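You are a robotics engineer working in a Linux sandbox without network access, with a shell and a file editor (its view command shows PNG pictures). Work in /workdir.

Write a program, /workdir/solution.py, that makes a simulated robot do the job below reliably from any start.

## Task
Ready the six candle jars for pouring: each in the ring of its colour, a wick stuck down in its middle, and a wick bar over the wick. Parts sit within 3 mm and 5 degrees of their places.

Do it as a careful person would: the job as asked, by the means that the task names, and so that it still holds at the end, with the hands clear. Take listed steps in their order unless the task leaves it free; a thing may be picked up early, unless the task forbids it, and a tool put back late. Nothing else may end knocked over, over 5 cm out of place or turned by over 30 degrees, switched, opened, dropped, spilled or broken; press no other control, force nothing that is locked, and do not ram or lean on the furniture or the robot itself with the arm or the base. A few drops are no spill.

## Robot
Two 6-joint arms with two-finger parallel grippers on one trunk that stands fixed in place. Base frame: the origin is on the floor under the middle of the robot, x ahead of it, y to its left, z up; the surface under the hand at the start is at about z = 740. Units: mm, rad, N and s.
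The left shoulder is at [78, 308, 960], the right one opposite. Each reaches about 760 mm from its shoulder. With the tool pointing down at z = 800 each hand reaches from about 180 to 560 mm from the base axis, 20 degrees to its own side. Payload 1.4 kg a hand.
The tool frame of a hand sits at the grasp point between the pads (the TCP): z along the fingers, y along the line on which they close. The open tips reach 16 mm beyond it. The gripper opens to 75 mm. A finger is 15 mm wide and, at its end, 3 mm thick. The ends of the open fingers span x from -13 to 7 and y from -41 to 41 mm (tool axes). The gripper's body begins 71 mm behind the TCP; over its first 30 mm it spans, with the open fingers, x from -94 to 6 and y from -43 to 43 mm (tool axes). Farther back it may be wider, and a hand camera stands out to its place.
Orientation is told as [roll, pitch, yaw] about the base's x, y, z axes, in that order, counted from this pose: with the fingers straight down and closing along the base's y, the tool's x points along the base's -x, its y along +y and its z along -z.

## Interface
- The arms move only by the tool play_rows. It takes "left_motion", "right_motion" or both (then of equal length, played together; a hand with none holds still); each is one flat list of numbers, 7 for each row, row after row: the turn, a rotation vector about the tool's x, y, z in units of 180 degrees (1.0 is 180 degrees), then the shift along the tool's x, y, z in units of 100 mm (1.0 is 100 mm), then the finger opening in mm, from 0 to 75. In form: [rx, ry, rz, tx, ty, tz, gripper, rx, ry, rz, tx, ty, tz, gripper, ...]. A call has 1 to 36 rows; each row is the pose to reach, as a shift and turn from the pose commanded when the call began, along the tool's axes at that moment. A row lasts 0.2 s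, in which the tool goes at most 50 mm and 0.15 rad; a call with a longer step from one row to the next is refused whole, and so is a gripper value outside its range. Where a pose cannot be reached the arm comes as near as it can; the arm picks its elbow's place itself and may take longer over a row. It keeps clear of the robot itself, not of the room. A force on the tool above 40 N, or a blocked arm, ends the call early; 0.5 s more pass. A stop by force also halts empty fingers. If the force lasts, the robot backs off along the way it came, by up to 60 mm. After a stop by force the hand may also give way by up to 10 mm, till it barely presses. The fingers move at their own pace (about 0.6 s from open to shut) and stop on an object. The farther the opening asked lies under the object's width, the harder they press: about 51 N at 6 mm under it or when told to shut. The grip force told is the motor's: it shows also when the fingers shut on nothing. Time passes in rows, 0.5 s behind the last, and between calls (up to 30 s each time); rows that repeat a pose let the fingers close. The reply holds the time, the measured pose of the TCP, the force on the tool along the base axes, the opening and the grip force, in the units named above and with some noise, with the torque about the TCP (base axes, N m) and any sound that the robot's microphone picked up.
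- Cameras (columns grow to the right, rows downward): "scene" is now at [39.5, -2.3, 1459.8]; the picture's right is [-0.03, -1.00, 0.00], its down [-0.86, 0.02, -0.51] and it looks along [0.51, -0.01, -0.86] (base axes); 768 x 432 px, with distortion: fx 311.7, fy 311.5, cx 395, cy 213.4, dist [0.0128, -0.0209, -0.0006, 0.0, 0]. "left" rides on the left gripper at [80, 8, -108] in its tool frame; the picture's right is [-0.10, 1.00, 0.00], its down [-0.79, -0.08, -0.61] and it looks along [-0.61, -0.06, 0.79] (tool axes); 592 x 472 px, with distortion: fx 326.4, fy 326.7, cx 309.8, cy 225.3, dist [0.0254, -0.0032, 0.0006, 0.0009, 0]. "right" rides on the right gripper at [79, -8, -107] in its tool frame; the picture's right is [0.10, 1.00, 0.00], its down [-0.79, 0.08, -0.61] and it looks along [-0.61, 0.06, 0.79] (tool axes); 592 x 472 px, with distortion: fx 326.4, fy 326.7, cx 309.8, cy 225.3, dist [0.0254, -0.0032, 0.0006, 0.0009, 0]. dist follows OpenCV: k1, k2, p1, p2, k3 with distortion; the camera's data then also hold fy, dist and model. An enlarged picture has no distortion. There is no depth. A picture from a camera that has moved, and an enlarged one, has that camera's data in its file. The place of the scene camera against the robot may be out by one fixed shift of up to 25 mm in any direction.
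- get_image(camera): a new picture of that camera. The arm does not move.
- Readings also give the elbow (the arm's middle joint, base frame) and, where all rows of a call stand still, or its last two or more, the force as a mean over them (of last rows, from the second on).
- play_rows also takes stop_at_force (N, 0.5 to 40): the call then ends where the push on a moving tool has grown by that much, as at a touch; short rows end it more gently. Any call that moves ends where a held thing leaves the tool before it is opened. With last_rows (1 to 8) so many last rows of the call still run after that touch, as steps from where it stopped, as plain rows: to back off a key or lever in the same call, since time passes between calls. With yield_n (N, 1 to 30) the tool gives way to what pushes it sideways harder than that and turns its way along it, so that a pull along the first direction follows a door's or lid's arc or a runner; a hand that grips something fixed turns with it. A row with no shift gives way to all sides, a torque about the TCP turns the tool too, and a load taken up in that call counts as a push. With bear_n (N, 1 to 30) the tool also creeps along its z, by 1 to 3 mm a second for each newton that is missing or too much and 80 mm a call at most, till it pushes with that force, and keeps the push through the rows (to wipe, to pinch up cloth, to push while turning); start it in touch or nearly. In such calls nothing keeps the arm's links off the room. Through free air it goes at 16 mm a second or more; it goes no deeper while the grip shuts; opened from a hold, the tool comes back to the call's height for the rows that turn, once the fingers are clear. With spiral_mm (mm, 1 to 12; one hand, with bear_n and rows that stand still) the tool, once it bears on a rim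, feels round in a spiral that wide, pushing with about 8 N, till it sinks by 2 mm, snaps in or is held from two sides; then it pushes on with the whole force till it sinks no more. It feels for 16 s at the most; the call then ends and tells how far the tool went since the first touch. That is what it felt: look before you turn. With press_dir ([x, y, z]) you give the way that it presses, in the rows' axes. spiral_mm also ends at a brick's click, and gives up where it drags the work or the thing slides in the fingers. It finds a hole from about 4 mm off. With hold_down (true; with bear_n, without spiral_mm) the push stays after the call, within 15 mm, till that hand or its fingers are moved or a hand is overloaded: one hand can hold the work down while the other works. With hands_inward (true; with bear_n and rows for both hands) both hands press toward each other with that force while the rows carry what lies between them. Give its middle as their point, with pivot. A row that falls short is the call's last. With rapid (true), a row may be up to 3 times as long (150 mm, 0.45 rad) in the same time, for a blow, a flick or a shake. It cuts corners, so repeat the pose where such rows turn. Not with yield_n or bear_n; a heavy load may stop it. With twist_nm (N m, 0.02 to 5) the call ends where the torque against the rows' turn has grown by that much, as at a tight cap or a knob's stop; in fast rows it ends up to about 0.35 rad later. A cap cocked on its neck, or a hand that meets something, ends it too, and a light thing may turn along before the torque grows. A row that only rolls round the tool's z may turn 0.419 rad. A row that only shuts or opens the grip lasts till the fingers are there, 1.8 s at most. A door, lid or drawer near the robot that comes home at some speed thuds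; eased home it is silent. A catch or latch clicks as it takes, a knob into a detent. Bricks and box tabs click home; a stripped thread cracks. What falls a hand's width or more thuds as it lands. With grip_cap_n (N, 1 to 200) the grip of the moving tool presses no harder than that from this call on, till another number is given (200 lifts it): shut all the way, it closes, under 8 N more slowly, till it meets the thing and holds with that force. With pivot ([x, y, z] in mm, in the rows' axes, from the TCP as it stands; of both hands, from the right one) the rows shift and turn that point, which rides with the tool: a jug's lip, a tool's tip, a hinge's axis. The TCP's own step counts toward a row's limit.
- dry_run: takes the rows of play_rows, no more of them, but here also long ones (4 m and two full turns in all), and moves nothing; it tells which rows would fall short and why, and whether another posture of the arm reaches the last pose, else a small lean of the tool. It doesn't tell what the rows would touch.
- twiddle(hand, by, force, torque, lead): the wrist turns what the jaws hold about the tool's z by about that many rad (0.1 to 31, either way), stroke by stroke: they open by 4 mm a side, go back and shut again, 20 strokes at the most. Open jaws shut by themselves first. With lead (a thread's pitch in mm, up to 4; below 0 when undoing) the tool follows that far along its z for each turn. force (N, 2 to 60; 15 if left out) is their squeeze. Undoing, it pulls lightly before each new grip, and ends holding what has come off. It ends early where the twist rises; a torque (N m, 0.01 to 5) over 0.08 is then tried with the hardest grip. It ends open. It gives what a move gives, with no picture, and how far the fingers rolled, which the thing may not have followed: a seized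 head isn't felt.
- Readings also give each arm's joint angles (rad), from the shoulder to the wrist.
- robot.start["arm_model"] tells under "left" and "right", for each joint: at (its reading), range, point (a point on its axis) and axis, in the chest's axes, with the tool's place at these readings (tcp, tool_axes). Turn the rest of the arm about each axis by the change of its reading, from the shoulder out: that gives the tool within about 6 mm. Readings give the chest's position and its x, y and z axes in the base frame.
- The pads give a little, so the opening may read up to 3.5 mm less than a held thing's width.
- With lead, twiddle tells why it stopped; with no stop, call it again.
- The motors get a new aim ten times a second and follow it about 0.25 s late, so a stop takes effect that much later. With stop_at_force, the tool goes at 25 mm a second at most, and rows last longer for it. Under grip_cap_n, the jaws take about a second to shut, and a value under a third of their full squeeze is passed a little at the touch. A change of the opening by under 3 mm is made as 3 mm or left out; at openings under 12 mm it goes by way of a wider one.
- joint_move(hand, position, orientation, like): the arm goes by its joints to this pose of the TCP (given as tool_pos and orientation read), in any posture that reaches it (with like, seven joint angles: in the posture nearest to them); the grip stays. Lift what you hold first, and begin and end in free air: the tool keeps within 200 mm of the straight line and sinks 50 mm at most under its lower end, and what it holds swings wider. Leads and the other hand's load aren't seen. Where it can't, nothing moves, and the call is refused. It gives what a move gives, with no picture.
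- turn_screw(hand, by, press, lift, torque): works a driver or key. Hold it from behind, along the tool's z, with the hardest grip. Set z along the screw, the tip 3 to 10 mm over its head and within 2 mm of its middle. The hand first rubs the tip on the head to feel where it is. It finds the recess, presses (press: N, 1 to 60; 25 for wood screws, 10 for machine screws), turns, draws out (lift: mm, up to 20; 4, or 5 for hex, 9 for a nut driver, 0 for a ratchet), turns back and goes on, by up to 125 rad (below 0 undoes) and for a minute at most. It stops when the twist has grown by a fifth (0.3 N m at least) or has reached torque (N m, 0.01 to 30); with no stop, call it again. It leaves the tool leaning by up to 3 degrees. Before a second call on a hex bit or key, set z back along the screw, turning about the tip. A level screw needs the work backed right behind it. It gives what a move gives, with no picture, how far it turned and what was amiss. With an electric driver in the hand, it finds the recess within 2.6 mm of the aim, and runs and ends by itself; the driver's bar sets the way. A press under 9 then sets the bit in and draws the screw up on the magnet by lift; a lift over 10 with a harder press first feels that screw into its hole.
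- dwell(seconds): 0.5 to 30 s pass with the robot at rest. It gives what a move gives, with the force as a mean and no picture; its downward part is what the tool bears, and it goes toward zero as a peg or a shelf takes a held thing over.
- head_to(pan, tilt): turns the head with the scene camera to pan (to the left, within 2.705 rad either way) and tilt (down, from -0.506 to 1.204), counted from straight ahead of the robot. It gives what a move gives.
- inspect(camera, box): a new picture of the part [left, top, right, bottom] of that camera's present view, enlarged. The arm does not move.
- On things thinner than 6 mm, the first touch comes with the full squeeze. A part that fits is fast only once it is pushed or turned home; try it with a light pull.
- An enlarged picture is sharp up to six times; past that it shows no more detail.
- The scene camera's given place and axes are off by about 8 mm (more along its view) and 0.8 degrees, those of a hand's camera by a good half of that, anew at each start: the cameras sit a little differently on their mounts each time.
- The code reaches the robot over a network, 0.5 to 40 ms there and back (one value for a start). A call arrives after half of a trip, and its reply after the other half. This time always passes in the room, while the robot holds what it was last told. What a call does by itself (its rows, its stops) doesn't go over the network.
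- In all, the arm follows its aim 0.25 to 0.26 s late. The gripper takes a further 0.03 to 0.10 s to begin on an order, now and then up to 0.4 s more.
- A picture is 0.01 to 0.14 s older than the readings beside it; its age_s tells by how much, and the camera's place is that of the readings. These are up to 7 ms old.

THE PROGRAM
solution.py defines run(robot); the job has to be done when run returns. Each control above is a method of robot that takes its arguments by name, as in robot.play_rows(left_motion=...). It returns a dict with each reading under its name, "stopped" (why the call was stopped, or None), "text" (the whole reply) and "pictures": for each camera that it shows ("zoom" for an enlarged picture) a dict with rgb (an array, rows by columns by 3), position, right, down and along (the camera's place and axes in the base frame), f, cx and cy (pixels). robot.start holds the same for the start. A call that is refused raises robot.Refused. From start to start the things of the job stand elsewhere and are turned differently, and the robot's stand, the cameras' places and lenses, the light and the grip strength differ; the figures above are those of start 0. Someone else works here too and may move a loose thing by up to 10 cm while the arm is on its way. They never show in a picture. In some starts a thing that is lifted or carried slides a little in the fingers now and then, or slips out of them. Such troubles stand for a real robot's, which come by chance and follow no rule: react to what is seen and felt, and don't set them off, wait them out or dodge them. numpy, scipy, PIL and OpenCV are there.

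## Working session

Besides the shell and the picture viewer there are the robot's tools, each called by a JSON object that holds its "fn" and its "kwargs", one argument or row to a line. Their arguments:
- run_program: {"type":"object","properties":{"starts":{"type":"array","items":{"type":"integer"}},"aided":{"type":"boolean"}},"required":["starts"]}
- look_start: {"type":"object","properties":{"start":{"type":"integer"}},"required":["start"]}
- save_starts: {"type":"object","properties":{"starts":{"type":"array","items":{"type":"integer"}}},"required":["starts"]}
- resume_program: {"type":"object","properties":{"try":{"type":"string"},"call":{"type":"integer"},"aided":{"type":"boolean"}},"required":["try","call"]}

Start 0 reads:
time_s: 0.0
left_tool_pos: [293.5, 415.6, 980.6]
left_orientation: [0.007, 0.002, 0.004]
left_wrist_force: [0.2, -0.2, 0.5]
left_wrist_torque: [0.04, 0.0, -0.03]
left_width: 75.0
left_grasp_force: 0.0
left_joint angles: [-0.391, 0.106, 0.0, 1.71, 1.323, 1.578, -0.389]
left_elbow: [104.9, 318.0, 1222.2]
right_tool_pos: [223.4, -502.7, 1000.5]
right_orientation: [-0.016, 0.004, -0.005]
right_wrist_force: [0.1, 1.0, 0.3]
right_wrist_torque: [-0.04, 0.02, -0.01]
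right_width: 75.0
right_grasp_force: 0.1
right_joint angles: [-0.766, 0.063, 0.0, 1.681, 1.389, 1.585, -0.761]
right_elbow: [86.0, -325.0, 1222.9]
chest position: [0.1, 0.0, 960.0]
chest axes: [[1.0, -0.0002, 0.0], [0.0002, 1.0, 0.0], [0.0, 0.0, 1.0]]
head pan, tilt: [-0.026, 1.035]
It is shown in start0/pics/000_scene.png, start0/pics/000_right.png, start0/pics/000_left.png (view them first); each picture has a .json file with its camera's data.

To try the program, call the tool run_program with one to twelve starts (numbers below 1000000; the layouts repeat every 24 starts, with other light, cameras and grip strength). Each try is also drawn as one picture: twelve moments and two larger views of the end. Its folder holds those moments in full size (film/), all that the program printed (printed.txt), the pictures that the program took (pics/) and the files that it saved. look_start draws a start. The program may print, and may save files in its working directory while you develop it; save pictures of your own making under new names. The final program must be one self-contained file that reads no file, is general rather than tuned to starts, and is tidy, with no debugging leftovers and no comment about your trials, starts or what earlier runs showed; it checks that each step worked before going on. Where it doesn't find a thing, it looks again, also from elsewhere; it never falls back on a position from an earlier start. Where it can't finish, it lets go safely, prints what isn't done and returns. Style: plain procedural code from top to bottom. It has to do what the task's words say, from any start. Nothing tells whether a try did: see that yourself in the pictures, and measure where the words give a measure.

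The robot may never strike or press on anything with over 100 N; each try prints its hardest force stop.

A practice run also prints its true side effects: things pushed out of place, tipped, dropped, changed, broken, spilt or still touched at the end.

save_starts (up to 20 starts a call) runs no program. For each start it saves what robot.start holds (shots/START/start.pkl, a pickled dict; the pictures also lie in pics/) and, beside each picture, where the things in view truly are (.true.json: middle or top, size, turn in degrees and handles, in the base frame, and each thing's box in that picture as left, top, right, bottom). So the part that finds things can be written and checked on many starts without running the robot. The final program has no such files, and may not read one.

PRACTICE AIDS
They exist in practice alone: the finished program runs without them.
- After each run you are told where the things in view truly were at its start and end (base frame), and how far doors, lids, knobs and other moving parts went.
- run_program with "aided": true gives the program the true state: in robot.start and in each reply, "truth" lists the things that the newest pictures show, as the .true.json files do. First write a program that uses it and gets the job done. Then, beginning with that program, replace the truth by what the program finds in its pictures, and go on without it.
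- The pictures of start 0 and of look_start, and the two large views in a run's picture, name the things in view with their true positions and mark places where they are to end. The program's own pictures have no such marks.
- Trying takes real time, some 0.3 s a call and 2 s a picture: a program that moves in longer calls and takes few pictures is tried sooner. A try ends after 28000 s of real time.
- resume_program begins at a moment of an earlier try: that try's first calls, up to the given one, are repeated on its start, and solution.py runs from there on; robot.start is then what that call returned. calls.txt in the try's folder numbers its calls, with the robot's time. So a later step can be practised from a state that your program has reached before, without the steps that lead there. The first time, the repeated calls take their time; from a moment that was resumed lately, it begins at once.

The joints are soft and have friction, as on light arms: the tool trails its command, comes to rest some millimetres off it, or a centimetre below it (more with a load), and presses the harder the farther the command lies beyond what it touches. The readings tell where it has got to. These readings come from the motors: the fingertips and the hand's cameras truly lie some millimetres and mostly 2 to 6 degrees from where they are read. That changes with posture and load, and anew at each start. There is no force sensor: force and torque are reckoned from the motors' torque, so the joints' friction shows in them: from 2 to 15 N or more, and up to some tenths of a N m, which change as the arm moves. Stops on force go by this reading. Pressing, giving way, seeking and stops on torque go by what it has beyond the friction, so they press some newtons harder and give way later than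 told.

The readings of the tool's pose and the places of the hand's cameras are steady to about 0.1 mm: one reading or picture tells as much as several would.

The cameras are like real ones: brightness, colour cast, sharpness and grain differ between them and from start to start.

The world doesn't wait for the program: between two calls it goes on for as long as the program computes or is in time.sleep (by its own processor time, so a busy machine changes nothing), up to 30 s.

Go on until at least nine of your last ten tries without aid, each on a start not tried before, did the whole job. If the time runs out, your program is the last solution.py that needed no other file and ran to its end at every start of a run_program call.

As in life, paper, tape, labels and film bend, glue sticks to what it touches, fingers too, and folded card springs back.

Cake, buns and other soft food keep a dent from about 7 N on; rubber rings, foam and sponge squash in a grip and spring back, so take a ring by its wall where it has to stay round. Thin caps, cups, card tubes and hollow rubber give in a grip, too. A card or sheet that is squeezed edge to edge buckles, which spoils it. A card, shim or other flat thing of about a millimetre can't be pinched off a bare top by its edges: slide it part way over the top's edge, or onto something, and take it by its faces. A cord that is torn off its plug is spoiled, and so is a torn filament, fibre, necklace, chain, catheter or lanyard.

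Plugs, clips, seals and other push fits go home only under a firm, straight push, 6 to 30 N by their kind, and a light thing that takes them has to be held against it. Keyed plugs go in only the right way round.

```bash
cd /workdir; ls -laR . | head -50; cat start0/pics/*.json; nproc; free -g; python3 -c "import cv2, scipy, numpy, sys; print(cv2.__version__, scipy.__version__, numpy.__version__, sys.version)"
```

```text
.:
total 16
drwxr-xr-x  4 agent agent 4096 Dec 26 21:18 .
drwxr-xr-x 22 root  root  4096 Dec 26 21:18 ..
drwxr-xr-x  2 agent agent 4096 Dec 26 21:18 pics
drwxr-xr-x  3 agent agent 4096 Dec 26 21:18 start0

./pics:
total 8
drwxr-xr-x 2 agent agent 4096 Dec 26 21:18 .
drwxr-xr-x 4 agent agent 4096 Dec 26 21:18 ..

./start0:
total 12
drwxr-xr-x 3 agent agent 4096 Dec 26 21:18 .
drwxr-xr-x 4 agent agent 4096 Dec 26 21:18 ..
drwxr-xr-x 2 agent agent 4096 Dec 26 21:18 pics

./start0/pics:
total 1204
drwxr-xr-x 2 agent agent   4096 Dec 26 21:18 .
drwxr-xr-x 3 agent agent   4096 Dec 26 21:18 ..
-rw-r--r-- 1 agent agent    275 Jan  1  1970 000_left.json
-rw-r--r-- 1 agent agent 376124 Jan  1  1970 000_left.png
-rw-r--r-- 1 agent agent    274 Jan  1  1970 000_right.json
-rw-r--r-- 1 agent agent 401488 Jan  1  1970 000_right.png
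-rw-r--r-- 1 agent agent    268 Jan  1  1970 000_scene.json
-rw-r--r-- 1 agent agent 426395 Jan  1  1970 000_scene.png
{"position": [212.8, 422.4, 1087.8], "right": [0.0953, 0.9955, 0.0083], "down": [0.7886, -0.0805, 0.6097], "along": [0.6076, -0.0515, -0.7925], "f": 326.4, "cx": 309.8, "cy": 225.3, "fy": 326.7, "dist": [0.0254, -0.0032, 0.0006, 0.0009, 0], "model": "radial", "age_s": 0.043}{"position": [144.1, -508.4, 1106.2], "right": [-0.0916, 0.9957, -0.0149], "down": [0.79, 0.0818, 0.6077], "along": [0.6062, 0.0438, -0.7941], "f": 326.4, "cx": 309.8, "cy": 225.3, "fy": 326.7, "dist": [0.0254, -0.0032, 0.0006, 0.0009, 0], "model": "radial", "age_s": 0.033}{"position": [39.5, -2.3, 1459.8], "right": [-0.027, -0.9996, 0.0], "down": [-0.8599, 0.0232, -0.51], "along": [0.5098, -0.0138, -0.8602], "f": 311.7, "cx": 395.0, "cy": 213.4, "fy": 311.5, "dist": [0.0128, -0.0209, -0.0006, 0.0, 0], "model": "radial", "age_s": 0.025}2
               total        used        free      shared  buff/cache   available
Mem:               3           0           3           0           0           3
Swap:              0           0           0
4.12.0 1.16.1 2.3.5 3.13.15 (main, Aug  5 2026, 12:25:43) [GCC 15.3.0]
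```

View /workdir/start0/pics/000_scene.png

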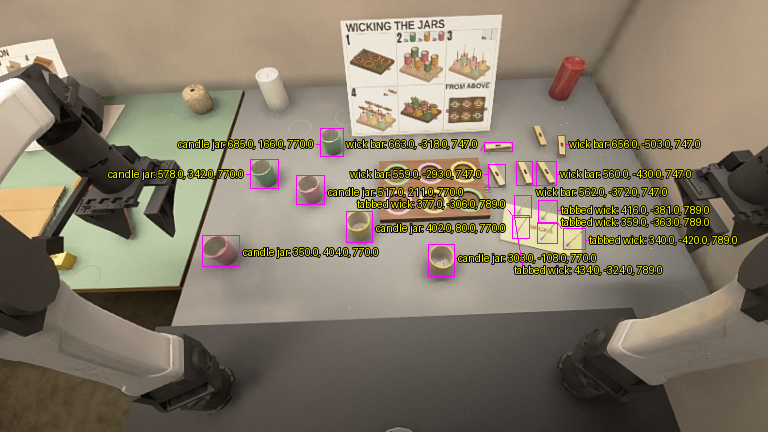

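View /workdir/start0/pics/000_right.png

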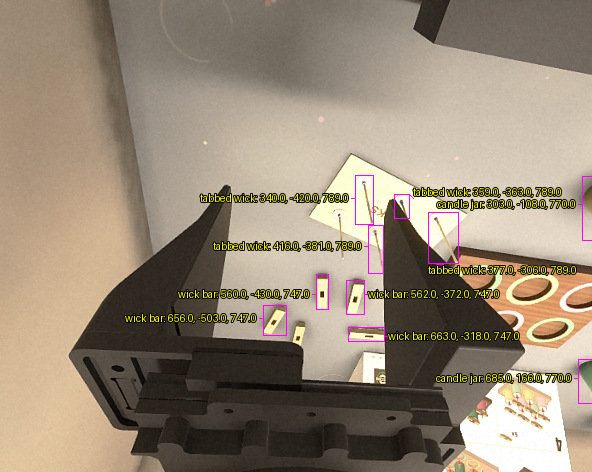

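View /workdir/start0/pics/000_left.png

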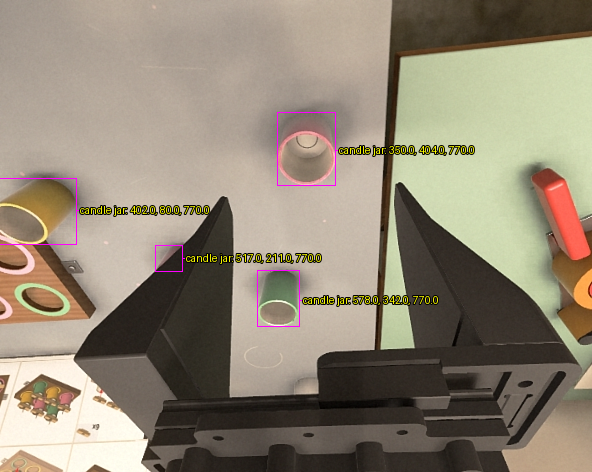

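{"fn": "save_starts", "kwargs": {
  "starts": [0,1,2,3,4,5,6,7,8,9,10,11,12,13,14,15,16,17,18,19]
}}

```text
shots/0: start.pkl, pics/000_scene.true.json, pics/000_right.true.json, pics/000_left.true.json
shots/1: start.pkl, pics/000_scene.true.json, pics/000_right.true.json, pics/000_left.true.json
shots/2: start.pkl, pics/000_scene.true.json, pics/000_right.true.json, pics/000_left.true.json
shots/3: start.pkl, pics/000_scene.true.json, pics/000_right.true.json, pics/000_left.true.json
shots/4: start.pkl, pics/000_scene.true.json, pics/000_right.true.json, pics/000_left.true.json
shots/5: start.pkl, pics/000_scene.true.json, pics/000_right.true.json, pics/000_left.true.json
shots/6: start.pkl, pics/000_scene.true.json, pics/000_right.true.json, pics/000_left.true.json
shots/7: start.pkl, pics/000_scene.true.json, pics/000_right.true.json, pics/000_left.true.json
shots/8: start.pkl, pics/000_scene.true.json, pics/000_right.true.json, pics/000_left.true.json
shots/9: start.pkl, pics/000_scene.true.json, pics/000_right.true.json, pics/000_left.true.json
shots/10: start.pkl, pics/000_scene.true.json, pics/000_right.true.json, pics/000_left.true.json
shots/11: start.pkl, pics/000_scene.true.json, pics/000_right.true.json, pics/000_left.true.json
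shots/12: start.pkl, pics/000_scene.true.json, pics/000_right.true.json, pics/000_left.true.json
shots/13: start.pkl, pics/000_scene.true.json, pics/000_right.true.json, pics/000_left.true.json
shots/14: start.pkl, pics/000_scene.true.json, pics/000_right.true.json, pics/000_left.true.json
shots/15: start.pkl, pics/000_scene.true.json, pics/000_right.true.json, pics/000_left.true.json
shots/16: start.pkl, pics/000_scene.true.json, pics/000_right.true.json, pics/000_left.true.json
shots/17: start.pkl, pics/000_scene.true.json, pics/000_right.true.json, pics/000_left.true.json
shots/18: start.pkl, pics/000_scene.true.json, pics/000_right.true.json, pics/000_left.true.json
shots/19: start.pkl, pics/000_scene.true.json, pics/000_right.true.json, pics/000_left.true.json
```

{"fn": "look_start", "kwargs": {
  "start": 1
}}

```text
time_s: 0.0
left_tool_pos: [318.1, 102.1, 960.8]
left_orientation: [-0.01, -0.007, -0.004]
left_wrist_force: [-0.4, -0.1, -0.1]
left_wrist_torque: [-0.05, 0.03, 0.02]
left_width: 74.9
left_grasp_force: 0.1
left_joint angles: [0.578, 0.333, 0.0, 1.51, 1.286, 1.566, 0.574]
left_elbow: [149.1, 242.1, 1210.0]
right_tool_pos: [250.1, -476.6, 958.5]
right_orientation: [-0.01, 0.005, -0.002]
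right_wrist_force: [0.8, -0.1, -0.3]
right_wrist_torque: [-0.03, -0.01, 0.05]
right_width: 74.9
right_grasp_force: 0.0
right_joint angles: [-0.641, 0.084, 0.0, 1.826, 1.232, 1.583, -0.639]
right_elbow: [94.0, -325.1, 1223.0]
chest position: [0.1, 0.1, 960.1]
chest axes: [[1.0, -0.0002, 0.0], [0.0002, 1.0, 0.0], [0.0, 0.0, 1.0]]
head pan, tilt: [0.307, 0.883]
pictures: runs/002_start1/pics/000_scene.png, runs/002_start1/pics/000_right.png, runs/002_start1/pics/000_left.png
```

```bash
cd /workdir; ls shots/0 shots/0/pics; cat shots/0/pics/000_scene.true.json; echo; python3 -c "
import pickle
d=pickle.load(open('shots/0/start.pkl','rb'))
for k,v in d.items():
    if k=='pictures':
        for c,p in v.items():
            print(c,{a:(b if a!='rgb' else b.shape) for a,b in p.items()})
    else: print(k,repr(v))
"
```

```text
shots/0:
pics
start.pkl

shots/0/pics:
000_left.json
000_left.png
000_left.true.json
000_right.json
000_right.png
000_right.true.json
000_scene.json
000_scene.png
000_scene.true.json
{"time_s": 0.0, "things": [{"name": "candle jar", "centre": [517.0, 211.0, 770.0], "size": [56.0, 55.0, 60.0], "yaw": -45.0, "tilt": 0, "foot_top_z": [740.0, 800.0], "box": [296, 175, 324, 204]}, {"name": "tabbed wick", "centre": [377.0, -306.0, 789.0], "size": [20.0, 20.0, 88.0], "yaw": -108.0, "tilt": 0, "foot_top_z": [745.0, 833.0], "box": [512, 215, 529, 238]}, {"name": "wick bar", "centre": [559.0, -293.0, 747.0], "size": [76.0, 17.0, 14.0], "yaw": 13.0, "tilt": 0, "foot_top_z": [740.0, 754.0], "box": [488, 164, 505, 187]}, {"name": "candle jar", "centre": [303.0, -108.0, 770.0], "size": [56.0, 55.0, 60.0], "yaw": 122.0, "tilt": 0, "foot_top_z": [740.0, 800.0], "box": [428, 244, 454, 276]}, {"name": "tabbed wick", "centre": [359.0, -363.0, 789.0], "size": [20.0, 20.0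, 88.0], "yaw": -108.0, "tilt": 0, "foot_top_z": [745.0, 833.0], "box": [537, 222, 557, 243]}, {"name": "wick bar", "centre": [562.0, -372.0, 747.0], "size": [76.0, 17.0, 14.0], "yaw": 5.0, "tilt": 0, "foot_top_z": [740.0, 754.0], "box": [516, 161, 532, 185]}, {"name": "candle jar", "centre": [685.0, 166.0, 770.0], "size": [56.0, 55.0, 60.0], "yaw": -120.0, "tilt": 0, "foot_top_z": [740.0, 800.0], "box": [320, 128, 343, 156]}, {"name": "tabbed wick", "centre": [340.0, -420.0, 789.0], "size": [20.0, 20.0, 88.0], "yaw": -108.0, "tilt": 0, "foot_top_z": [745.0, 833.0], "box": [563, 228, 585, 249]}, {"name": "wick bar", "centre": [663.0, -318.0, 747.0], "size": [76.0, 17.0, 14.0], "yaw": -85.0, "tilt": 0, "foot_top_z": [740.0, 754.0], "box": [484, 142, 512, 151]}, {"name": "candle jar", "centre": [578.0, 342.0, 770.0], "size": [56.0, 55.0, 60.0], "yaw": -28.0, "tilt": 0, "foot_top_z": [740.0, 800.0], "box": [250, 159, 278, 188]}, {"name": "tabbed wick", "centre": [434.0, -324.0, 789.0], "size": [20.0, 20.0, 88.0], "yaw": -108.0, "tilt": 0, "foot_top_z": [745.0, 833.0], "box": [514, 195, 531, 217]}, {"name": "wick bar", "centre": [560.0, -430.0, 747.0], "size": [76.0, 17.0, 14.0], "yaw": 10.0, "tilt": 0, "foot_top_z": [740.0, 754.0], "box": [536, 161, 556, 185]}, {"name": "candle jar", "centre": [350.0, 404.0, 770.0], "size": [56.0, 55.0, 60.0], "yaw": -88.0, "tilt": 0, "foot_top_z": [740.0, 800.0], "box": [202, 235, 239, 266]}, {"name": "tabbed wick", "centre": [416.0, -381.0, 789.0], "size": [20.0, 20.0, 88.0], "yaw": -108.0, "tilt": 0, "foot_top_z": [745.0, 833.0], "box": [538, 200, 557, 223]}, {"name": "wick bar", "centre": [656.0, -503.0, 747.0], "size": [76.0, 17.0, 14.0], "yaw": -13.0, "tilt": 0, "foot_top_z": [740.0, 754.0], "box": [557, 135, 565, 157]}, {"name": "candle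 jar", "centre": [402.0, 80.0, 770.0], "size": [56.0, 55.0, 60.0], "yaw": 150.0, "tilt": 0, "foot_top_z": [740.0, 800.0], "box": [346, 211, 372, 242]}]}
stopped None
text 'time_s: 0.0\nleft_tool_pos: [293.5, 415.6, 980.6]\nleft_orientation: [0.007, 0.002, 0.004]\nleft_wrist_force: [0.2, -0.2, 0.5]\nleft_wrist_torque: [0.04, 0.0, -0.03]\nleft_width: 75.0\nleft_grasp_force: 0.0\nleft_joint angles: [-0.391, 0.106, 0.0, 1.71, 1.323, 1.578, -0.389]\nleft_elbow: [104.9, 318.0, 1222.2]\nright_tool_pos: [223.4, -502.7, 1000.5]\nright_orientation: [-0.016, 0.004, -0.005]\nright_wrist_force: [0.1, 1.0, 0.3]\nright_wrist_torque: [-0.04, 0.02, -0.01]\nright_width: 75.0\nright_grasp_force: 0.1\nright_joint angles: [-0.766, 0.063, 0.0, 1.681, 1.389, 1.585, -0.761]\nright_elbow: [86.0, -325.0, 1222.9]\nchest position: [0.1, 0.0, 960.0]\nchest axes: [[1.0, -0.0002, 0.0], [0.0002, 1.0, 0.0], [0.0, 0.0, 1.0]]\nhead pan, tilt: [-0.026, 1.035]'
time_s 0.0
left_tool_pos [293.5, 415.6, 980.6]
left_orientation [0.007, 0.002, 0.004]
left_wrist_force [0.2, -0.2, 0.5]
left_wrist_torque [0.04, 0.0, -0.03]
left_width 75.0
left_grasp_force 0.0
left_joint angles [-0.391, 0.106, 0.0, 1.71, 1.323, 1.578, -0.389]
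left_elbow [104.9, 318.0, 1222.2]
right_tool_pos [223.4, -502.7, 1000.5]
right_orientation [-0.016, 0.004, -0.005]
right_wrist_force [0.1, 1.0, 0.3]
right_wrist_torque [-0.04, 0.02, -0.01]
right_width 75.0
right_grasp_force 0.1
right_joint angles [-0.766, 0.063, 0.0, 1.681, 1.389, 1.585, -0.761]
right_elbow [86.0, -325.0, 1222.9]
chest position [0.1, 0.0, 960.0]
chest axes [[1.0, -0.0002, 0.0], [0.0002, 1.0, 0.0], [0.0, 0.0, 1.0]]
head pan, tilt [-0.026, 1.035]
scene {'position': array([  39.5,   -2.3, 1459.8]), 'right': array([-0.027 , -0.9996,  0.    ]), 'down': array([-0.8599,  0.0232, -0.51  ]), 'along': array([ 0.5098, -0.0138, -0.8602]), 'f': 311.7, 'cx': 395.0, 'cy': 213.4, 'fy': 311.5, 'dist': array([ 0.0128, -0.0209, -0.0006,  0.    ,  0.    ]), 'model': 'radial', 'age_s': 0.025, 'rgb': (432, 768, 3)}
right {'position': array([ 144.1, -508.4, 1106.2]), 'right': array([-0.0916,  0.9957, -0.0149]), 'down': array([0.79  , 0.0818, 0.6077]), 'along': array([ 0.6062,  0.0438, -0.7941]), 'f': 326.4, 'cx': 309.8, 'cy': 225.3, 'fy': 326.7, 'dist': array([ 0.0254, -0.0032,  0.0006,  0.0009,  0.    ]), 'model': 'radial', 'age_s': 0.033, 'rgb': (472, 592, 3)}
left {'position': array([ 212.8,  422.4, 1087.8]), 'right': array([0.0953, 0.9955, 0.0083]), 'down': array([ 0.7886, -0.0805,  0.6097]), 'along': array([ 0.6076, -0.0515, -0.7925]), 'f': 326.4, 'cx': 309.8, 'cy': 225.3, 'fy': 326.7, 'dist': array([ 0.0254, -0.0032,  0.0006,  0.0009,  0.    ]), 'model': 'radial', 'age_s': 0.043, 'rgb': (472, 592, 3)}
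arm_model {'left': {'at': [-0.3913, 0.10681, 0.0, 1.71077, 1.32244, 1.57848, -0.38851], 'range': [[-2.58309, 3.01942], [-1.53589, 2.05949], [0.0, 0.0], [0.03491, 3.05433], [-1.53589, 1.53589], [0.03491, 3.10669], [-2.05949, 2.05949]], 'point': [[60.0, 300.0, -40.9], [78.5, 307.6, 0.0], [78.5, 307.6, 0.0], [104.5, 318.3, 262.5], [337.7, 414.6, 260.8], [374.3, 429.7, 186.9], [337.7, 414.9, 151.5]], 'axis': [[0.0, 0.0, -1.0], [-0.3814, 0.9244, 0.0], [0.0, 0.0, 0.0], [-0.3814, 0.9244, 0.0], [-0.3814, 0.9244, 0.0], [0.9244, 0.3814, 0.0015], [0.0016, -0.0076, 1.0]], 'slides': [False, False, False, False, False, False, False], 'tcp': [293.5, 415.8, 20.6], 'tool_axes': [[-1.0, -0.0028, 0.0015], [-0.0028, 1.0, 0.0077], [-0.0016, 0.0076, -1.0]]}, 'right': {'at': [-0.7662, 0.06266, 0.0, 1.68023, 1.38998, 1.58511, -0.76061], 'range': [[-2.58309, 3.01942], [-1.53589, 2.05949], [0.0, 0.0], [0.03491, 3.05433], [-1.53589, 1.53589], [0.03491, 3.10669], [-2.05949, 2.05949]], 'point': [[60.0, -300.0, -40.9], [74.4, -313.9, 0.0], [74.4, -313.9, 0.0], [86.4, -325.3, 263.5], [267.7, -499.8, 280.6], [296.6, -527.7, 207.0], [268.0, -500.9, 171.3]], 'axis': [[0.0, 0.0, 1.0], [0.6934, 0.7205, 0.0], [0.0, 0.0, 0.0], [0.6934, 0.7205, 0.0], [0.6934, 0.7205, 0.0], [-0.7205, 0.6934, -0.0086], [-0.0036, -0.0162, -0.9999]], 'slides': [False, False, False, False, False, False, False], 'tcp': [223.5, -502.7, 40.5], 'tool_axes': [[-1.0, 0.0057, 0.0036], [0.0056, 0.9999, -0.0163], [-0.0036, -0.0162, -0.9999]]}}
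```

View /workdir/runs/002_start1/pics/000_scene.png

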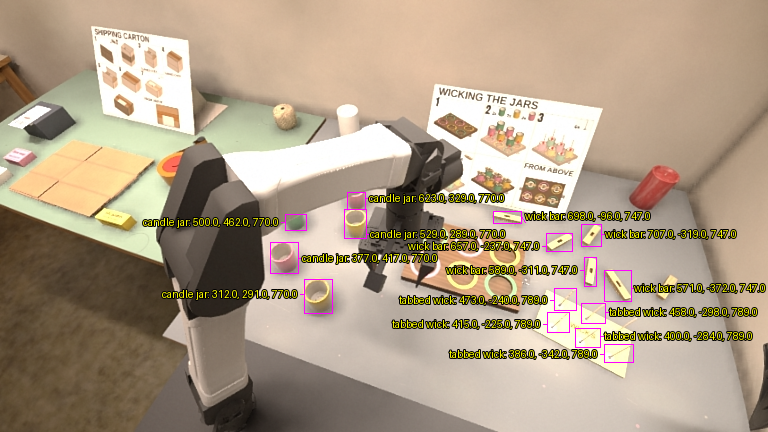

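{"fn": "save_starts", "kwargs": {
  "starts": [20,21,22,23,24,25,26,27,28,29,30,31,32,33,34,35,36,37,38,39]
}}

```text
shots/20: start.pkl, pics/000_scene.true.json, pics/000_right.true.json, pics/000_left.true.json
shots/21: start.pkl, pics/000_scene.true.json, pics/000_right.true.json, pics/000_left.true.json
shots/22: start.pkl, pics/000_scene.true.json, pics/000_right.true.json, pics/000_left.true.json
shots/23: start.pkl, pics/000_scene.true.json, pics/000_right.true.json, pics/000_left.true.json
shots/24: start.pkl, pics/000_scene.true.json, pics/000_right.true.json, pics/000_left.true.json
shots/25: start.pkl, pics/000_scene.true.json, pics/000_right.true.json, pics/000_left.true.json
shots/26: start.pkl, pics/000_scene.true.json, pics/000_right.true.json, pics/000_left.true.json
shots/27: start.pkl, pics/000_scene.true.json, pics/000_right.true.json, pics/000_left.true.json
shots/28: start.pkl, pics/000_scene.true.json, pics/000_right.true.json, pics/000_left.true.json
shots/29: start.pkl, pics/000_scene.true.json, pics/000_right.true.json, pics/000_left.true.json
shots/30: start.pkl, pics/000_scene.true.json, pics/000_right.true.json, pics/000_left.true.json
shots/31: start.pkl, pics/000_scene.true.json, pics/000_right.true.json, pics/000_left.true.json
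shots/32: start.pkl, pics/000_scene.true.json, pics/000_right.true.json, pics/000_left.true.json
shots/33: start.pkl, pics/000_scene.true.json, pics/000_right.true.json, pics/000_left.true.json
shots/34: start.pkl, pics/000_scene.true.json, pics/000_right.true.json, pics/000_left.true.json
shots/35: start.pkl, pics/000_scene.true.json, pics/000_right.true.json, pics/000_left.true.json
shots/36: start.pkl, pics/000_scene.true.json, pics/000_right.true.json, pics/000_left.true.json
shots/37: start.pkl, pics/000_scene.true.json, pics/000_right.true.json, pics/000_left.true.json
shots/38: start.pkl, pics/000_scene.true.json, pics/000_right.true.json, pics/000_left.true.json
shots/39: start.pkl, pics/000_scene.true.json, pics/000_right.true.json, pics/000_left.true.json
```

```bash
cd /workdir; mkdir -p v; python3 -c "
import pickle, numpy as np, cv2, json
for part in range(4):
    ims=[]
    for s in range(part*6,part*6+6):
        d=pickle.load(open(f'shots/{s}/start.pkl','rb'))
        im=d['pictures']['scene']['rgb'][:,:,::-1].copy()
        cv2.putText(im,str(s),(10,30),0,1,(0,0,255),2)
        ims.append(im)
    cv2.imwrite(f'v/m{part}.png',np.vstack([np.hstack(ims[i:i+2]) for i in (0,2,4)]))
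for s in range(40):
    th={}
    for c in ['scene','left','right']:
        for t in json.load(open(f'shots/{s}/pics/000_{c}.true.json'))['things']:
            th[(t['name'],tuple(t['centre']))]=t
    if s<24 or s in (24,25):
      print(s)
      for n in sorted(set(k[0] for k in th)):
        print('  ',n,[(int(k[1][0]),int(k[1][1]))+((int(t['yaw']),) if 'bar' in n else ()) for k,t in th.items() if k[0]==n], set(tuple(t['size'])+tuple(t['foot_top_z']) for k,t in th.items() if k[0]==n))
"
```

```text
0
   candle jar [(517, 211), (303, -108), (685, 166), (578, 342), (350, 404), (402, 80)] {(56.0, 55.0, 60.0, 740.0, 800.0)}
   tabbed wick [(377, -306), (359, -363), (340, -420), (434, -324), (416, -381)] {(20.0, 20.0, 88.0, 745.0, 833.0)}
   wick bar [(559, -293, 13), (562, -372, 5), (663, -318, -85), (560, -430, 10), (656, -503, -13)] {(76.0, 17.0, 14.0, 740.0, 754.0)}
1
   candle jar [(377, 417), (529, 289), (614, 201), (500, 462), (623, 329), (312, 291)] {(56.0, 55.0, 60.0, 740.0, 800.0)}
   tabbed wick [(415, -225), (400, -284), (386, -342), (473, -240), (458, -298)] {(20.0, 20.0, 88.0, 745.0, 833.0)}
   wick bar [(698, -96, 92), (657, -237, 137), (589, -311, -9), (707, -319, -27), (571, -372, 30)] {(76.0, 17.0, 14.0, 740.0, 754.0)}
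2
   candle jar [(728, 355), (338, 301), (328, 182), (628, 404), (526, 295), (501, 490)] {(56.0, 55.0, 60.0, 740.0, 800.0)}
   tabbed wick [(324, -126), (348, -181), (372, -236), (379, -102), (403, -157)] {(20.0, 20.0, 88.0, 745.0, 833.0)}
   wick bar [(539, -123, 4), (616, -125, -101), (553, -237, 18), (703, -222, -156), (517, -340, -156)] {(76.0, 17.0, 14.0, 740.0, 754.0)}
3
   candle jar [(319, 328), (355, 40), (493, 372), (505, 233), (728, 324), (635, 302)] {(56.0, 55.0, 60.0, 740.0, 800.0)}
   tabbed wick [(345, -209), (326, -266), (306, -323), (402, -229), (383, -286)] {(20.0, 20.0, 88.0, 745.0, 833.0)}
   wick bar [(600, -210, -5), (568, -252, -1), (521, -307, 15), (504, -383, -24), (674, -332, -17)] {(76.0, 17.0, 14.0, 740.0, 754.0)}
4
   candle jar [(486, 209), (499, 343), (672, 211), (625, 381), (399, 116)] {(56.0, 55.0, 60.0, 740.0, 800.0)}
   tabbed wick [(362, -225), (363, -285), (364, -345), (422, -224), (423, -284), (424, -344)] {(20.0, 20.0, 88.0, 745.0, 833.0)}
   wick bar [(711, -236, -124), (563, -295, 13), (525, -372, -3), (640, -387, 13), (552, -474, -26)] {(76.0, 17.0, 14.0, 740.0, 754.0)}
5
   candle jar [(417, 259), (344, 58), (536, 276), (627, 261), (585, 403), (320, 288)] {(56.0, 55.0, 60.0, 740.0, 800.0)}
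   tabbed wick [(311, -139), (322, -198), (333, -257), (370, -128), (381, -187)] {(20.0, 20.0, 88.0, 745.0, 833.0)}
   wick bar [(568, -164, 9), (518, -234, -1), (667, -207, 77), (701, -300, -17), (491, -386, -9)] {(76.0, 17.0, 14.0, 740.0, 754.0)}
6
   candle jar [(509, 299), (735, 323), (630, 272), (600, 177), (395, 103), (698, 158)] {(56.0, 55.0, 60.0, 740.0, 800.0)}
   tabbed wick [(364, -241), (362, -301), (360, -361), (424, -243), (422, -303), (420, -363)] {(20.0, 20.0, 88.0, 745.0, 833.0)}
   wick bar [(578, -259, 5), (691, -278, 14), (667, -341, -25), (518, -373, 1)] {(76.0, 17.0, 14.0, 740.0, 754.0)}
7
   candle jar [(484, 341), (343, -86), (331, 228), (574, 190), (444, 196), (717, 336)] {(56.0, 55.0, 60.0, 740.0, 800.0)}
   tabbed wick [(317, -314), (346, -367), (374, -420), (370, -285), (399, -338)] {(20.0, 20.0, 88.0, 745.0, 833.0)}
   wick bar [(655, -245, 67), (623, -328, 3), (621, -405, -14), (715, -415, 22), (548, -536, -85)] {(76.0, 17.0, 14.0, 740.0, 754.0)}
8
   candle jar [(350, 164), (731, 427), (448, 484), (675, 289), (315, 335), (615, 397)] {(56.0, 55.0, 60.0, 740.0, 800.0)}
   tabbed wick [(366, -114), (364, -174), (363, -234), (426, -115), (424, -175)] {(20.0, 20.0, 88.0, 745.0, 833.0)}
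   wick bar [(626, -79, 3), (539, -140, -170), (515, -251, -22), (652, -249, -9), (548, -318, 157)] {(76.0, 17.0, 14.0, 740.0, 754.0)}
9
   candle jar [(380, 272), (312, 118), (503, 349), (598, 297), (375, 499), (663, 488)] {(56.0, 55.0, 60.0, 740.0, 800.0)}
   tabbed wick [(439, -115), (408, -166), (377, -217), (490, -146), (459, -197)] {(20.0, 20.0, 88.0, 745.0, 833.0)}
   wick bar [(628, -88, 42), (620, -157, -1), (622, -194, -3), (630, -238, 7), (597, -299, 1)] {(76.0, 17.0, 14.0, 740.0, 754.0)}
10
   candle jar [(528, 159), (365, 152), (457, 342), (698, 232), (265, 284), (351, 27)] {(56.0, 55.0, 60.0, 740.0, 800.0)}
   tabbed wick [(325, -295), (343, -352), (361, -410), (383, -277), (400, -335)] {(20.0, 20.0, 88.0, 745.0, 833.0)}
   wick bar [(639, -246, -16), (554, -318, 24), (755, -323, 3), (556, -377, 168), (459, -496, 30)] {(76.0, 17.0, 14.0, 740.0, 754.0)}
11
   candle jar [(539, 214), (269, -62), (423, 101), (560, 113), (477, 406), (290, 178)] {(56.0, 55.0, 60.0, 740.0, 800.0)}
   tabbed wick [(307, -359), (335, -412), (363, -466), (360, -331), (388, -385)] {(20.0, 20.0, 88.0, 745.0, 833.0)}
   wick bar [(605, -281, 17), (573, -361, 36), (674, -386, -129), (584, -446, 11), (634, -489, 4)] {(76.0, 17.0, 14.0, 740.0, 754.0)}
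12
   candle jar [(517, 314), (347, 268), (765, 402), (539, 420), (232, 283), (314, 105)] {(56.0, 55.0, 60.0, 740.0, 800.0)}
   tabbed wick [(397, -199), (416, -256), (434, -313), (454, -180), (473, -237)] {(20.0, 20.0, 88.0, 745.0, 833.0)}
   wick bar [(586, -111, 5), (614, -158, 9), (585, -209, 8), (721, -226, 16), (591, -282, 10)] {(76.0, 17.0, 14.0, 740.0, 754.0)}
13
   candle jar [(332, 167), (447, 333), (545, 492), (277, 269), (610, 308)] {(56.0, 55.0, 60.0, 740.0, 800.0)}
   tabbed wick [(384, -149), (393, -208), (402, -268), (443, -140), (452, -199), (461, -259)] {(20.0, 20.0, 88.0, 745.0, 833.0)}
   wick bar [(672, -64, 101), (570, -119, 8), (663, -168, 8), (550, -191, 20), (653, -224, -26)] {(76.0, 17.0, 14.0, 740.0, 754.0)}
14
   candle jar [(549, 404), (362, 60), (415, 508), (480, 244), (603, 279), (694, 19)] {(56.0, 55.0, 60.0, 740.0, 800.0)}
   tabbed wick [(369, -234), (376, -293), (384, -353), (429, -227), (436, -286)] {(20.0, 20.0, 88.0, 745.0, 833.0)}
   wick bar [(684, -144, 1), (558, -215, 12), (608, -286, 33), (573, -361, 1), (651, -408, 5)] {(76.0, 17.0, 14.0, 740.0, 754.0)}
15
   candle jar [(490, 427), (362, 60), (729, 254), (573, 157), (322, 197), (592, 347)] {(56.0, 55.0, 60.0, 740.0, 800.0)}
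   tabbed wick [(340, -319), (352, -378), (364, -437), (399, -308), (411, -366)] {(20.0, 20.0, 88.0, 745.0, 833.0)}
   wick bar [(651, -232, 39), (529, -252, 31), (622, -314, -16), (617, -399, -168), (555, -497, -36)] {(76.0, 17.0, 14.0, 740.0, 754.0)}
16
   candle jar [(344, 462), (317, -76), (363, 83), (755, 247), (529, 338), (320, 297)] {(56.0, 55.0, 60.0, 740.0, 800.0)}
   tabbed wick [(329, -221), (357, -274), (385, -328), (383, -193), (410, -247)] {(20.0, 20.0, 88.0, 745.0, 833.0)}
   wick bar [(627, -186, 49), (605, -255, -3), (537, -328, -1), (751, -310, -147), (592, -520, 112)] {(76.0, 17.0, 14.0, 740.0, 754.0)}
17
   candle jar [(642, 70), (605, 404), (442, 461), (503, 213), (406, 315), (359, -43)] {(56.0, 55.0, 60.0, 740.0, 800.0)}
   tabbed wick [(301, -217), (314, -276), (327, -334), (360, -204), (372, -263)] {(20.0, 20.0, 88.0, 745.0, 833.0)}
   wick bar [(610, -190, 37), (490, -199, -22), (726, -263, 81), (519, -372, -44), (672, -380, -90)] {(76.0, 17.0, 14.0, 740.0, 754.0)}
18
   candle jar [(555, 288), (462, 288), (249, 349), (565, 521), (459, 463)] {(56.0, 55.0, 60.0, 740.0, 800.0)}
   tabbed wick [(351, -175), (362, -234), (373, -293), (410, -164), (421, -223), (432, -282)] {(20.0, 20.0, 88.0, 745.0, 833.0)}
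   wick bar [(658, -114, 115), (519, -167, -12), (714, -186, 3), (537, -253, 9), (642, -268, 2)] {(76.0, 17.0, 14.0, 740.0, 754.0)}
19
   candle jar [(522, 254), (623, 194), (248, 243), (712, 392), (394, 401), (327, 66)] {(56.0, 55.0, 60.0, 740.0, 800.0)}
   tabbed wick [(301, -172), (313, -231), (325, -290), (360, -160), (372, -219)] {(20.0, 20.0, 88.0, 745.0, 833.0)}
   wick bar [(502, -258, -26), (595, -253, 0), (773, -227, -173), (706, -271, -5), (588, -398, 14)] {(76.0, 17.0, 14.0, 740.0, 754.0)}
20
   candle jar [(749, 181), (567, 234), (699, 390), (552, 114), (390, 411), (335, 93)] {(56.0, 55.0, 60.0, 740.0, 800.0)}
   tabbed wick [(303, -250), (317, -309), (332, -367), (361, -236), (376, -294), (390, -352)] {(20.0, 20.0, 88.0, 745.0, 833.0)}
   wick bar [(663, -265, -83), (563, -340, -15), (461, -434, -2), (482, -509, 13)] {(76.0, 17.0, 14.0, 740.0, 754.0)}
21
   candle jar [(652, 183), (376, 29), (564, 369), (490, 194), (267, 403), (367, 259)] {(56.0, 55.0, 60.0, 740.0, 800.0)}
   tabbed wick [(327, -180), (347, -237), (367, -293), (383, -160), (403, -217)] {(20.0, 20.0, 88.0, 745.0, 833.0)}
   wick bar [(667, -193, -84), (601, -258, 17), (533, -208, -6), (687, -337, 175), (575, -395, -23)] {(76.0, 17.0, 14.0, 740.0, 754.0)}
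22
   candle jar [(554, 283), (736, 327), (296, 213), (616, 421), (315, 75), (404, 401)] {(56.0, 55.0, 60.0, 740.0, 800.0)}
   tabbed wick [(363, -194), (339, -248), (314, -303), (418, -218), (393, -273)] {(20.0, 20.0, 88.0, 745.0, 833.0)}
   wick bar [(554, -194, -22), (667, -20, 106), (657, -221, -37), (671, -301, -13), (538, -247, 4)] {(76.0, 17.0, 14.0, 740.0, 754.0)}
23
   candle jar [(332, 257), (344, 39), (597, 193), (691, 377), (585, 357), (345, 374)] {(56.0, 55.0, 60.0, 740.0, 800.0)}
   tabbed wick [(350, -213), (327, -269), (305, -324), (405, -236), (383, -291)] {(20.0, 20.0, 88.0, 745.0, 833.0)}
   wick bar [(617, -215, -4), (520, -226, 19), (645, -265, -7), (632, -345, 0), (541, -297, -26)] {(76.0, 17.0, 14.0, 740.0, 754.0)}
24
   candle jar [(517, 211), (303, -108), (685, 166), (578, 342), (350, 404), (402, 80)] {(56.0, 55.0, 60.0, 740.0, 800.0)}
   tabbed wick [(377, -305), (359, -362), (340, -419), (434, -324), (416, -381)] {(20.0, 20.0, 88.0, 745.0, 833.0)}
   wick bar [(559, -293, 13), (562, -372, 5), (663, -318, -85), (560, -430, 10), (656, -502, -13)] {(76.0, 17.0, 14.0, 740.0, 754.0)}
25
   candle jar [(377, 417), (529, 289), (614, 201), (500, 462), (312, 291)] {(56.0, 55.0, 60.0, 740.0, 800.0)}
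   tabbed wick [(415, -225), (400, -284), (386, -342), (473, -240), (458, -298), (444, -356)] {(20.0, 20.0, 88.0, 745.0, 833.0)}
   wick bar [(698, -96, 92), (657, -237, 137), (589, -311, -9), (707, -319, -27), (571, -372, 30)] {(76.0, 17.0, 14.0, 740.0, 754.0)}
```

View /workdir/v/m0.png

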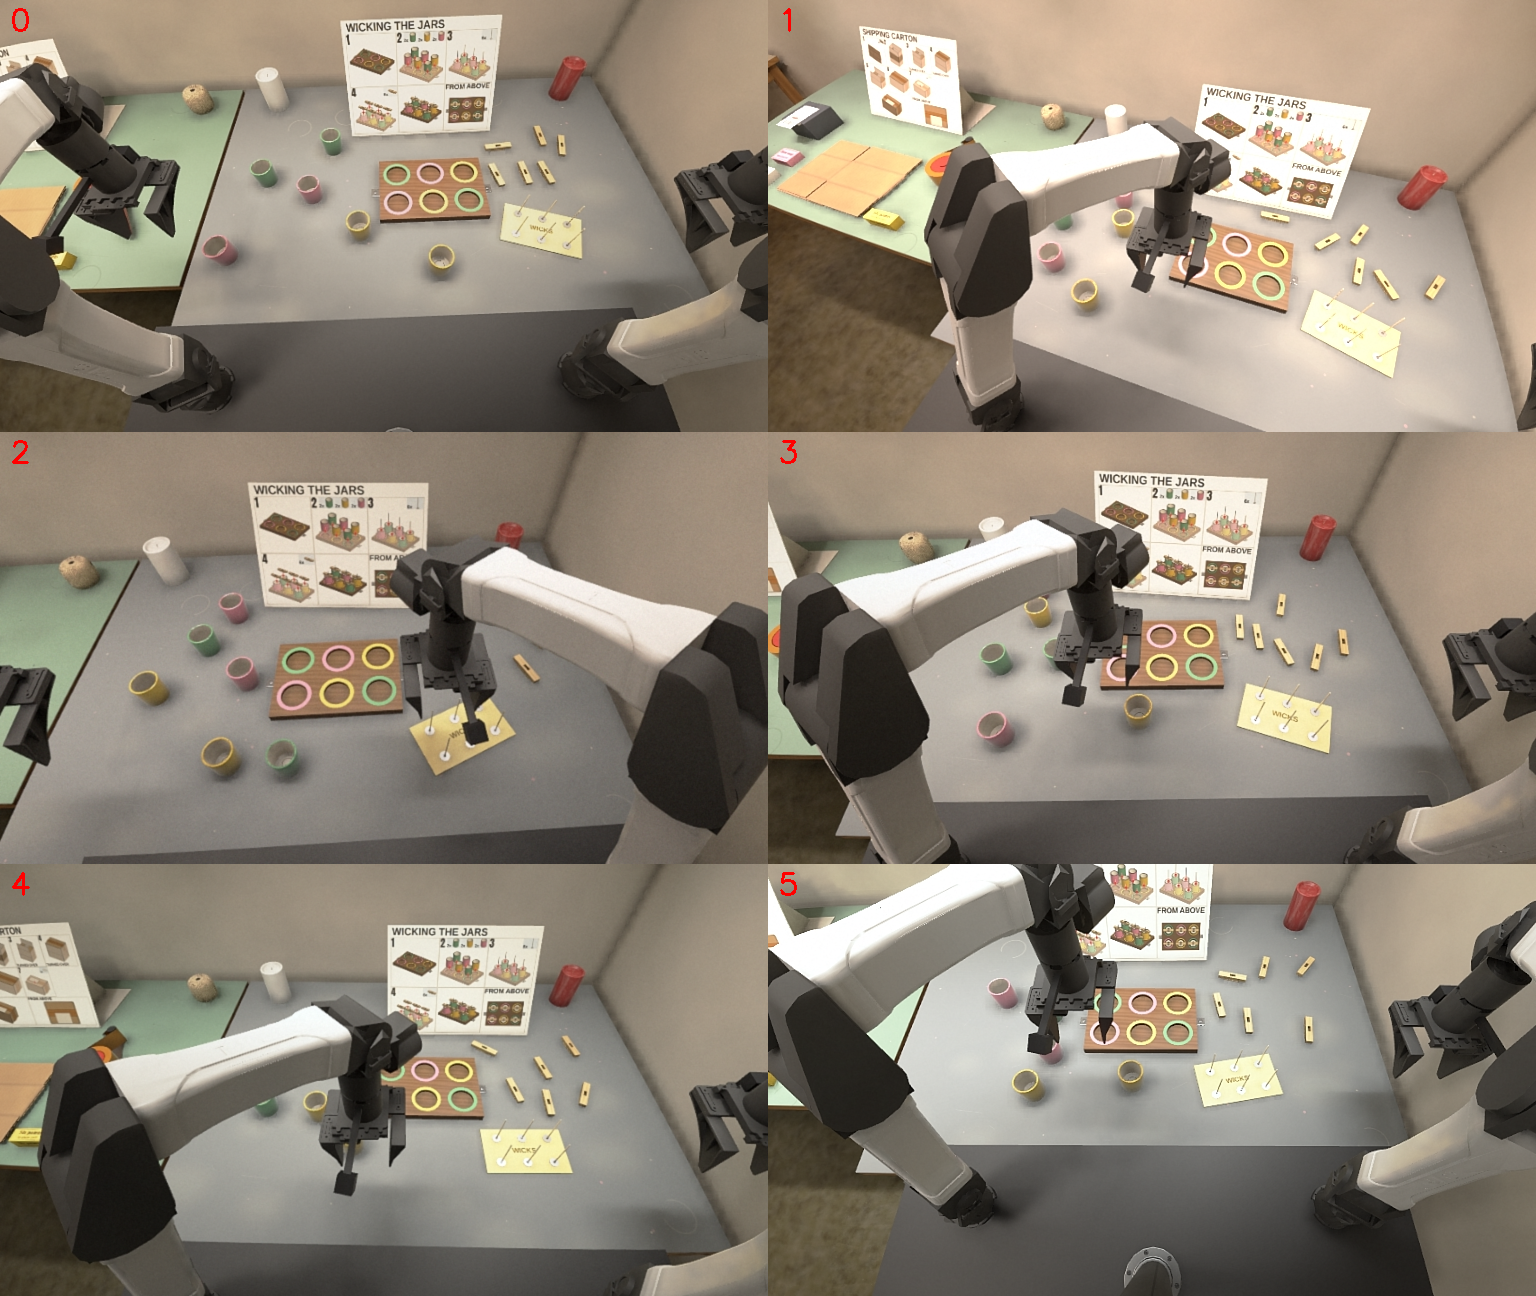

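```bash
cd /workdir; cat > solution.py <<'EOF'
import numpy as np, cv2
def run(robot):
    print([m for m in dir(robot) if not m.startswith('_')])
    print(robot.start.keys())
    if 'truth' in robot.start: print(robot.start['truth'])
    for name,box in dict(poster=[335,10,510,140],p1=[340,25,425,85],p2=[420,20,505,80],p3=[340,80,425,140],p4=[420,75,505,135],board=[365,150,500,230],wicks=[490,190,600,265],bars=[480,120,580,195],jar=[410,235,475,285]).items():
        r=robot.inspect(camera='scene',box=box)
        print(name,r['text'],r.keys())
        p=r['pictures']['zoom']
        print({k:(v if k!='rgb' else v.shape) for k,v in p.items()})
        if 'truth' in r: print(r['truth'])
EOF
```

```text
(no output)
```

{"fn": "run_program", "kwargs": {
  "starts": [0],
  "aided": true
}}

```text
start 0: the program ran to its end; ended at 0 s after 9 calls; force stops 0; side effects: none; picture: runs/004_start0/film.png
truly, at the start (base frame, mm): candle jar middle [517.0, 211.0, 770.0], turned -45.0 degrees; tabbed wick middle [377.0, -306.0, 789.0], turned -108.0 degrees; wick bar middle [559.0, -293.0, 747.0], turned 13.0 degrees; candle jar middle [303.0, -108.0, 770.0], turned 122.0 degrees; tabbed wick middle [359.0, -363.0, 789.0], turned -108.0 degrees; wick bar middle [562.0, -372.0, 747.0], turned 5.0 degrees; candle jar middle [685.0, 166.0, 770.0], turned -120.0 degrees; tabbed wick middle [340.0, -420.0, 789.0], turned -108.0 degrees; wick bar middle [663.0, -318.0, 747.0], turned -85.0 degrees; candle jar middle [578.0, 342.0, 770.0], turned -28.0 degrees; tabbed wick middle [434.0, -324.0, 789.0], turned -108.0 degrees; wick bar middle [560.0, -430.0, 747.0], turned 10.0 degrees; candle jar middle [350.0, 404.0, 770.0], turned -88.0 degrees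; tabbed wick middle [416.0, -381.0, 789.0], turned -108.0 degrees; wick bar middle [656.0, -503.0, 747.0], turned -13.0 degrees; candle jar middle [402.0, 80.0, 770.0], turned 150.0 degrees
truly, at the end (base frame, mm): candle jar middle [517.0, 211.0, 770.0], turned -45.0 degrees; tabbed wick middle [377.0, -306.0, 789.0], turned -108.0 degrees; wick bar middle [559.0, -293.0, 747.0], turned 13.0 degrees; candle jar middle [303.0, -108.0, 770.0], turned 122.0 degrees; tabbed wick middle [359.0, -363.0, 789.0], turned -108.0 degrees; wick bar middle [562.0, -372.0, 747.0], turned 5.0 degrees; candle jar middle [685.0, 166.0, 770.0], turned -120.0 degrees; tabbed wick middle [340.0, -420.0, 789.0], turned -108.0 degrees; wick bar middle [663.0, -318.0, 747.0], turned -85.0 degrees; candle jar middle [578.0, 342.0, 770.0], turned -28.0 degrees; tabbed wick middle [434.0, -324.0, 789.0], turned -108.0 degrees; wick bar middle [560.0, -430.0, 747.0], turned 10.0 degrees; candle jar middle [350.0, 404.0, 770.0], turned -88.0 degrees; tabbed wick middle [416.0, -381.0, 789.0], turned -108.0 degrees; wick bar middle [656.0, -503.0, 747.0], turned -13.0 degrees; candle jar middle [402.0, 80.0, 770.0], turned 150.0 degrees
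tion': array([  39.5,   -2.3, 1459.8]), 'right': array([-0.0268, -0.9996,  0.    ]), 'down': array([-0.8599,  0.023 , -0.51  ]), 'along': array([ 0.5098, -0.0137, -0.8602]), 'f': 2714.3, 'cx': -29.6, 'cy': -188.3, 'age_s': 0.043, 'rgb': (435, 768, 3)}
[{'name': 'candle jar', 'centre': [517.0, 211.0, 770.0], 'size': [56.0, 55.0, 60.0], 'yaw': -45.0, 'tilt': 0, 'foot_top_z': [740.0, 800.0]}, {'name': 'tabbed wick', 'centre': [377.0, -306.0, 789.0], 'size': [20.0, 20.0, 88.0], 'yaw': -108.0, 'tilt': 0, 'foot_top_z': [745.0, 833.0]}, {'name': 'wick bar', 'centre': [559.0, -293.0, 747.0], 'size': [76.0, 17.0, 14.0], 'yaw': 13.0, 'tilt': 0, 'foot_top_z': [740.0, 754.0]}, {'name': 'candle jar', 'centre': [303.0, -108.0, 770.0], 'size': [56.0, 55.0, 60.0], 'yaw': 122.0, 'tilt': 0, 'foot_top_z': [740.0, 800.0]}, {'name': 'tabbed wick', 'centre': [359.0, -363.0, 789.0], 'size': [20.0, 20.0, 88.0], 'yaw': -108.0, 'tilt': 0, 'foot_top_z': [745.0, 833.0]}, {'name': 'wick bar', 'centre': [562.0, -372.0, 747.0], 'size': [76.0, 17.0, 14.0], 'yaw': 5.0, 'tilt': 0, 'foot_top_z': [740.0, 754.0]}, {'name': 'candle jar', 'centre': [685.0, 166.0, 770.0], 'size': [56.0, 55.0, 60.0], 'yaw': -120.0, 'tilt': 0, 'foot_top_z': [740.0, 800.0]}, {'name': 'tabbed wick', 'centre': [340.0, -420.0, 789.0], 'size': [20.0, 20.0, 88.0], 'yaw': -108.0, 'tilt': 0, 'foot_top_z': [745.0, 833.0]}, {'name': 'wick bar', 'centre': [663.0, -318.0, 747.0], 'size': [76.0, 17.0, 14.0], 'yaw': -85.0, 'tilt': 0, 'foot_top_z': [740.0, 754.0]}, {'name': 'candle jar', 'centre': [578.0, 342.0, 770.0], 'size': [56.0, 55.0, 60.0], 'yaw': -28.0, 'tilt': 0, 'foot_top_z': [740.0, 800.0]}, {'name': 'tabbed wick', 'centre': [434.0, -324.0, 789.0], 'size': [20.0, 20.0, 88.0], 'yaw': -108.0, 'tilt': 0, 'foot_top_z': [745.0, 833.0]},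 {'name': 'wick bar', 'centre': [560.0, -430.0, 747.0], 'size': [76.0, 17.0, 14.0], 'yaw': 10.0, 'tilt': 0, 'foot_top_z': [740.0, 754.0]}, {'name': 'candle jar', 'centre': [350.0, 404.0, 770.0], 'size': [56.0, 55.0, 60.0], 'yaw': -88.0, 'tilt': 0, 'foot_top_z': [740.0, 800.0]}, {'name': 'tabbed wick', 'centre': [416.0, -381.0, 789.0], 'size': [20.0, 20.0, 88.0], 'yaw': -108.0, 'tilt': 0, 'foot_top_z': [745.0, 833.0]}, {'name': 'wick bar', 'centre': [656.0, -503.0, 747.0], 'size': [76.0, 17.0, 14.0], 'yaw': -13.0, 'tilt': 0, 'foot_top_z': [740.0, 754.0]}, {'name': 'candle jar', 'centre': [402.0, 80.0, 770.0], 'size': [56.0, 55.0, 60.0], 'yaw': 150.0, 'tilt': 0, 'foot_top_z': [740.0, 800.0]}]
```

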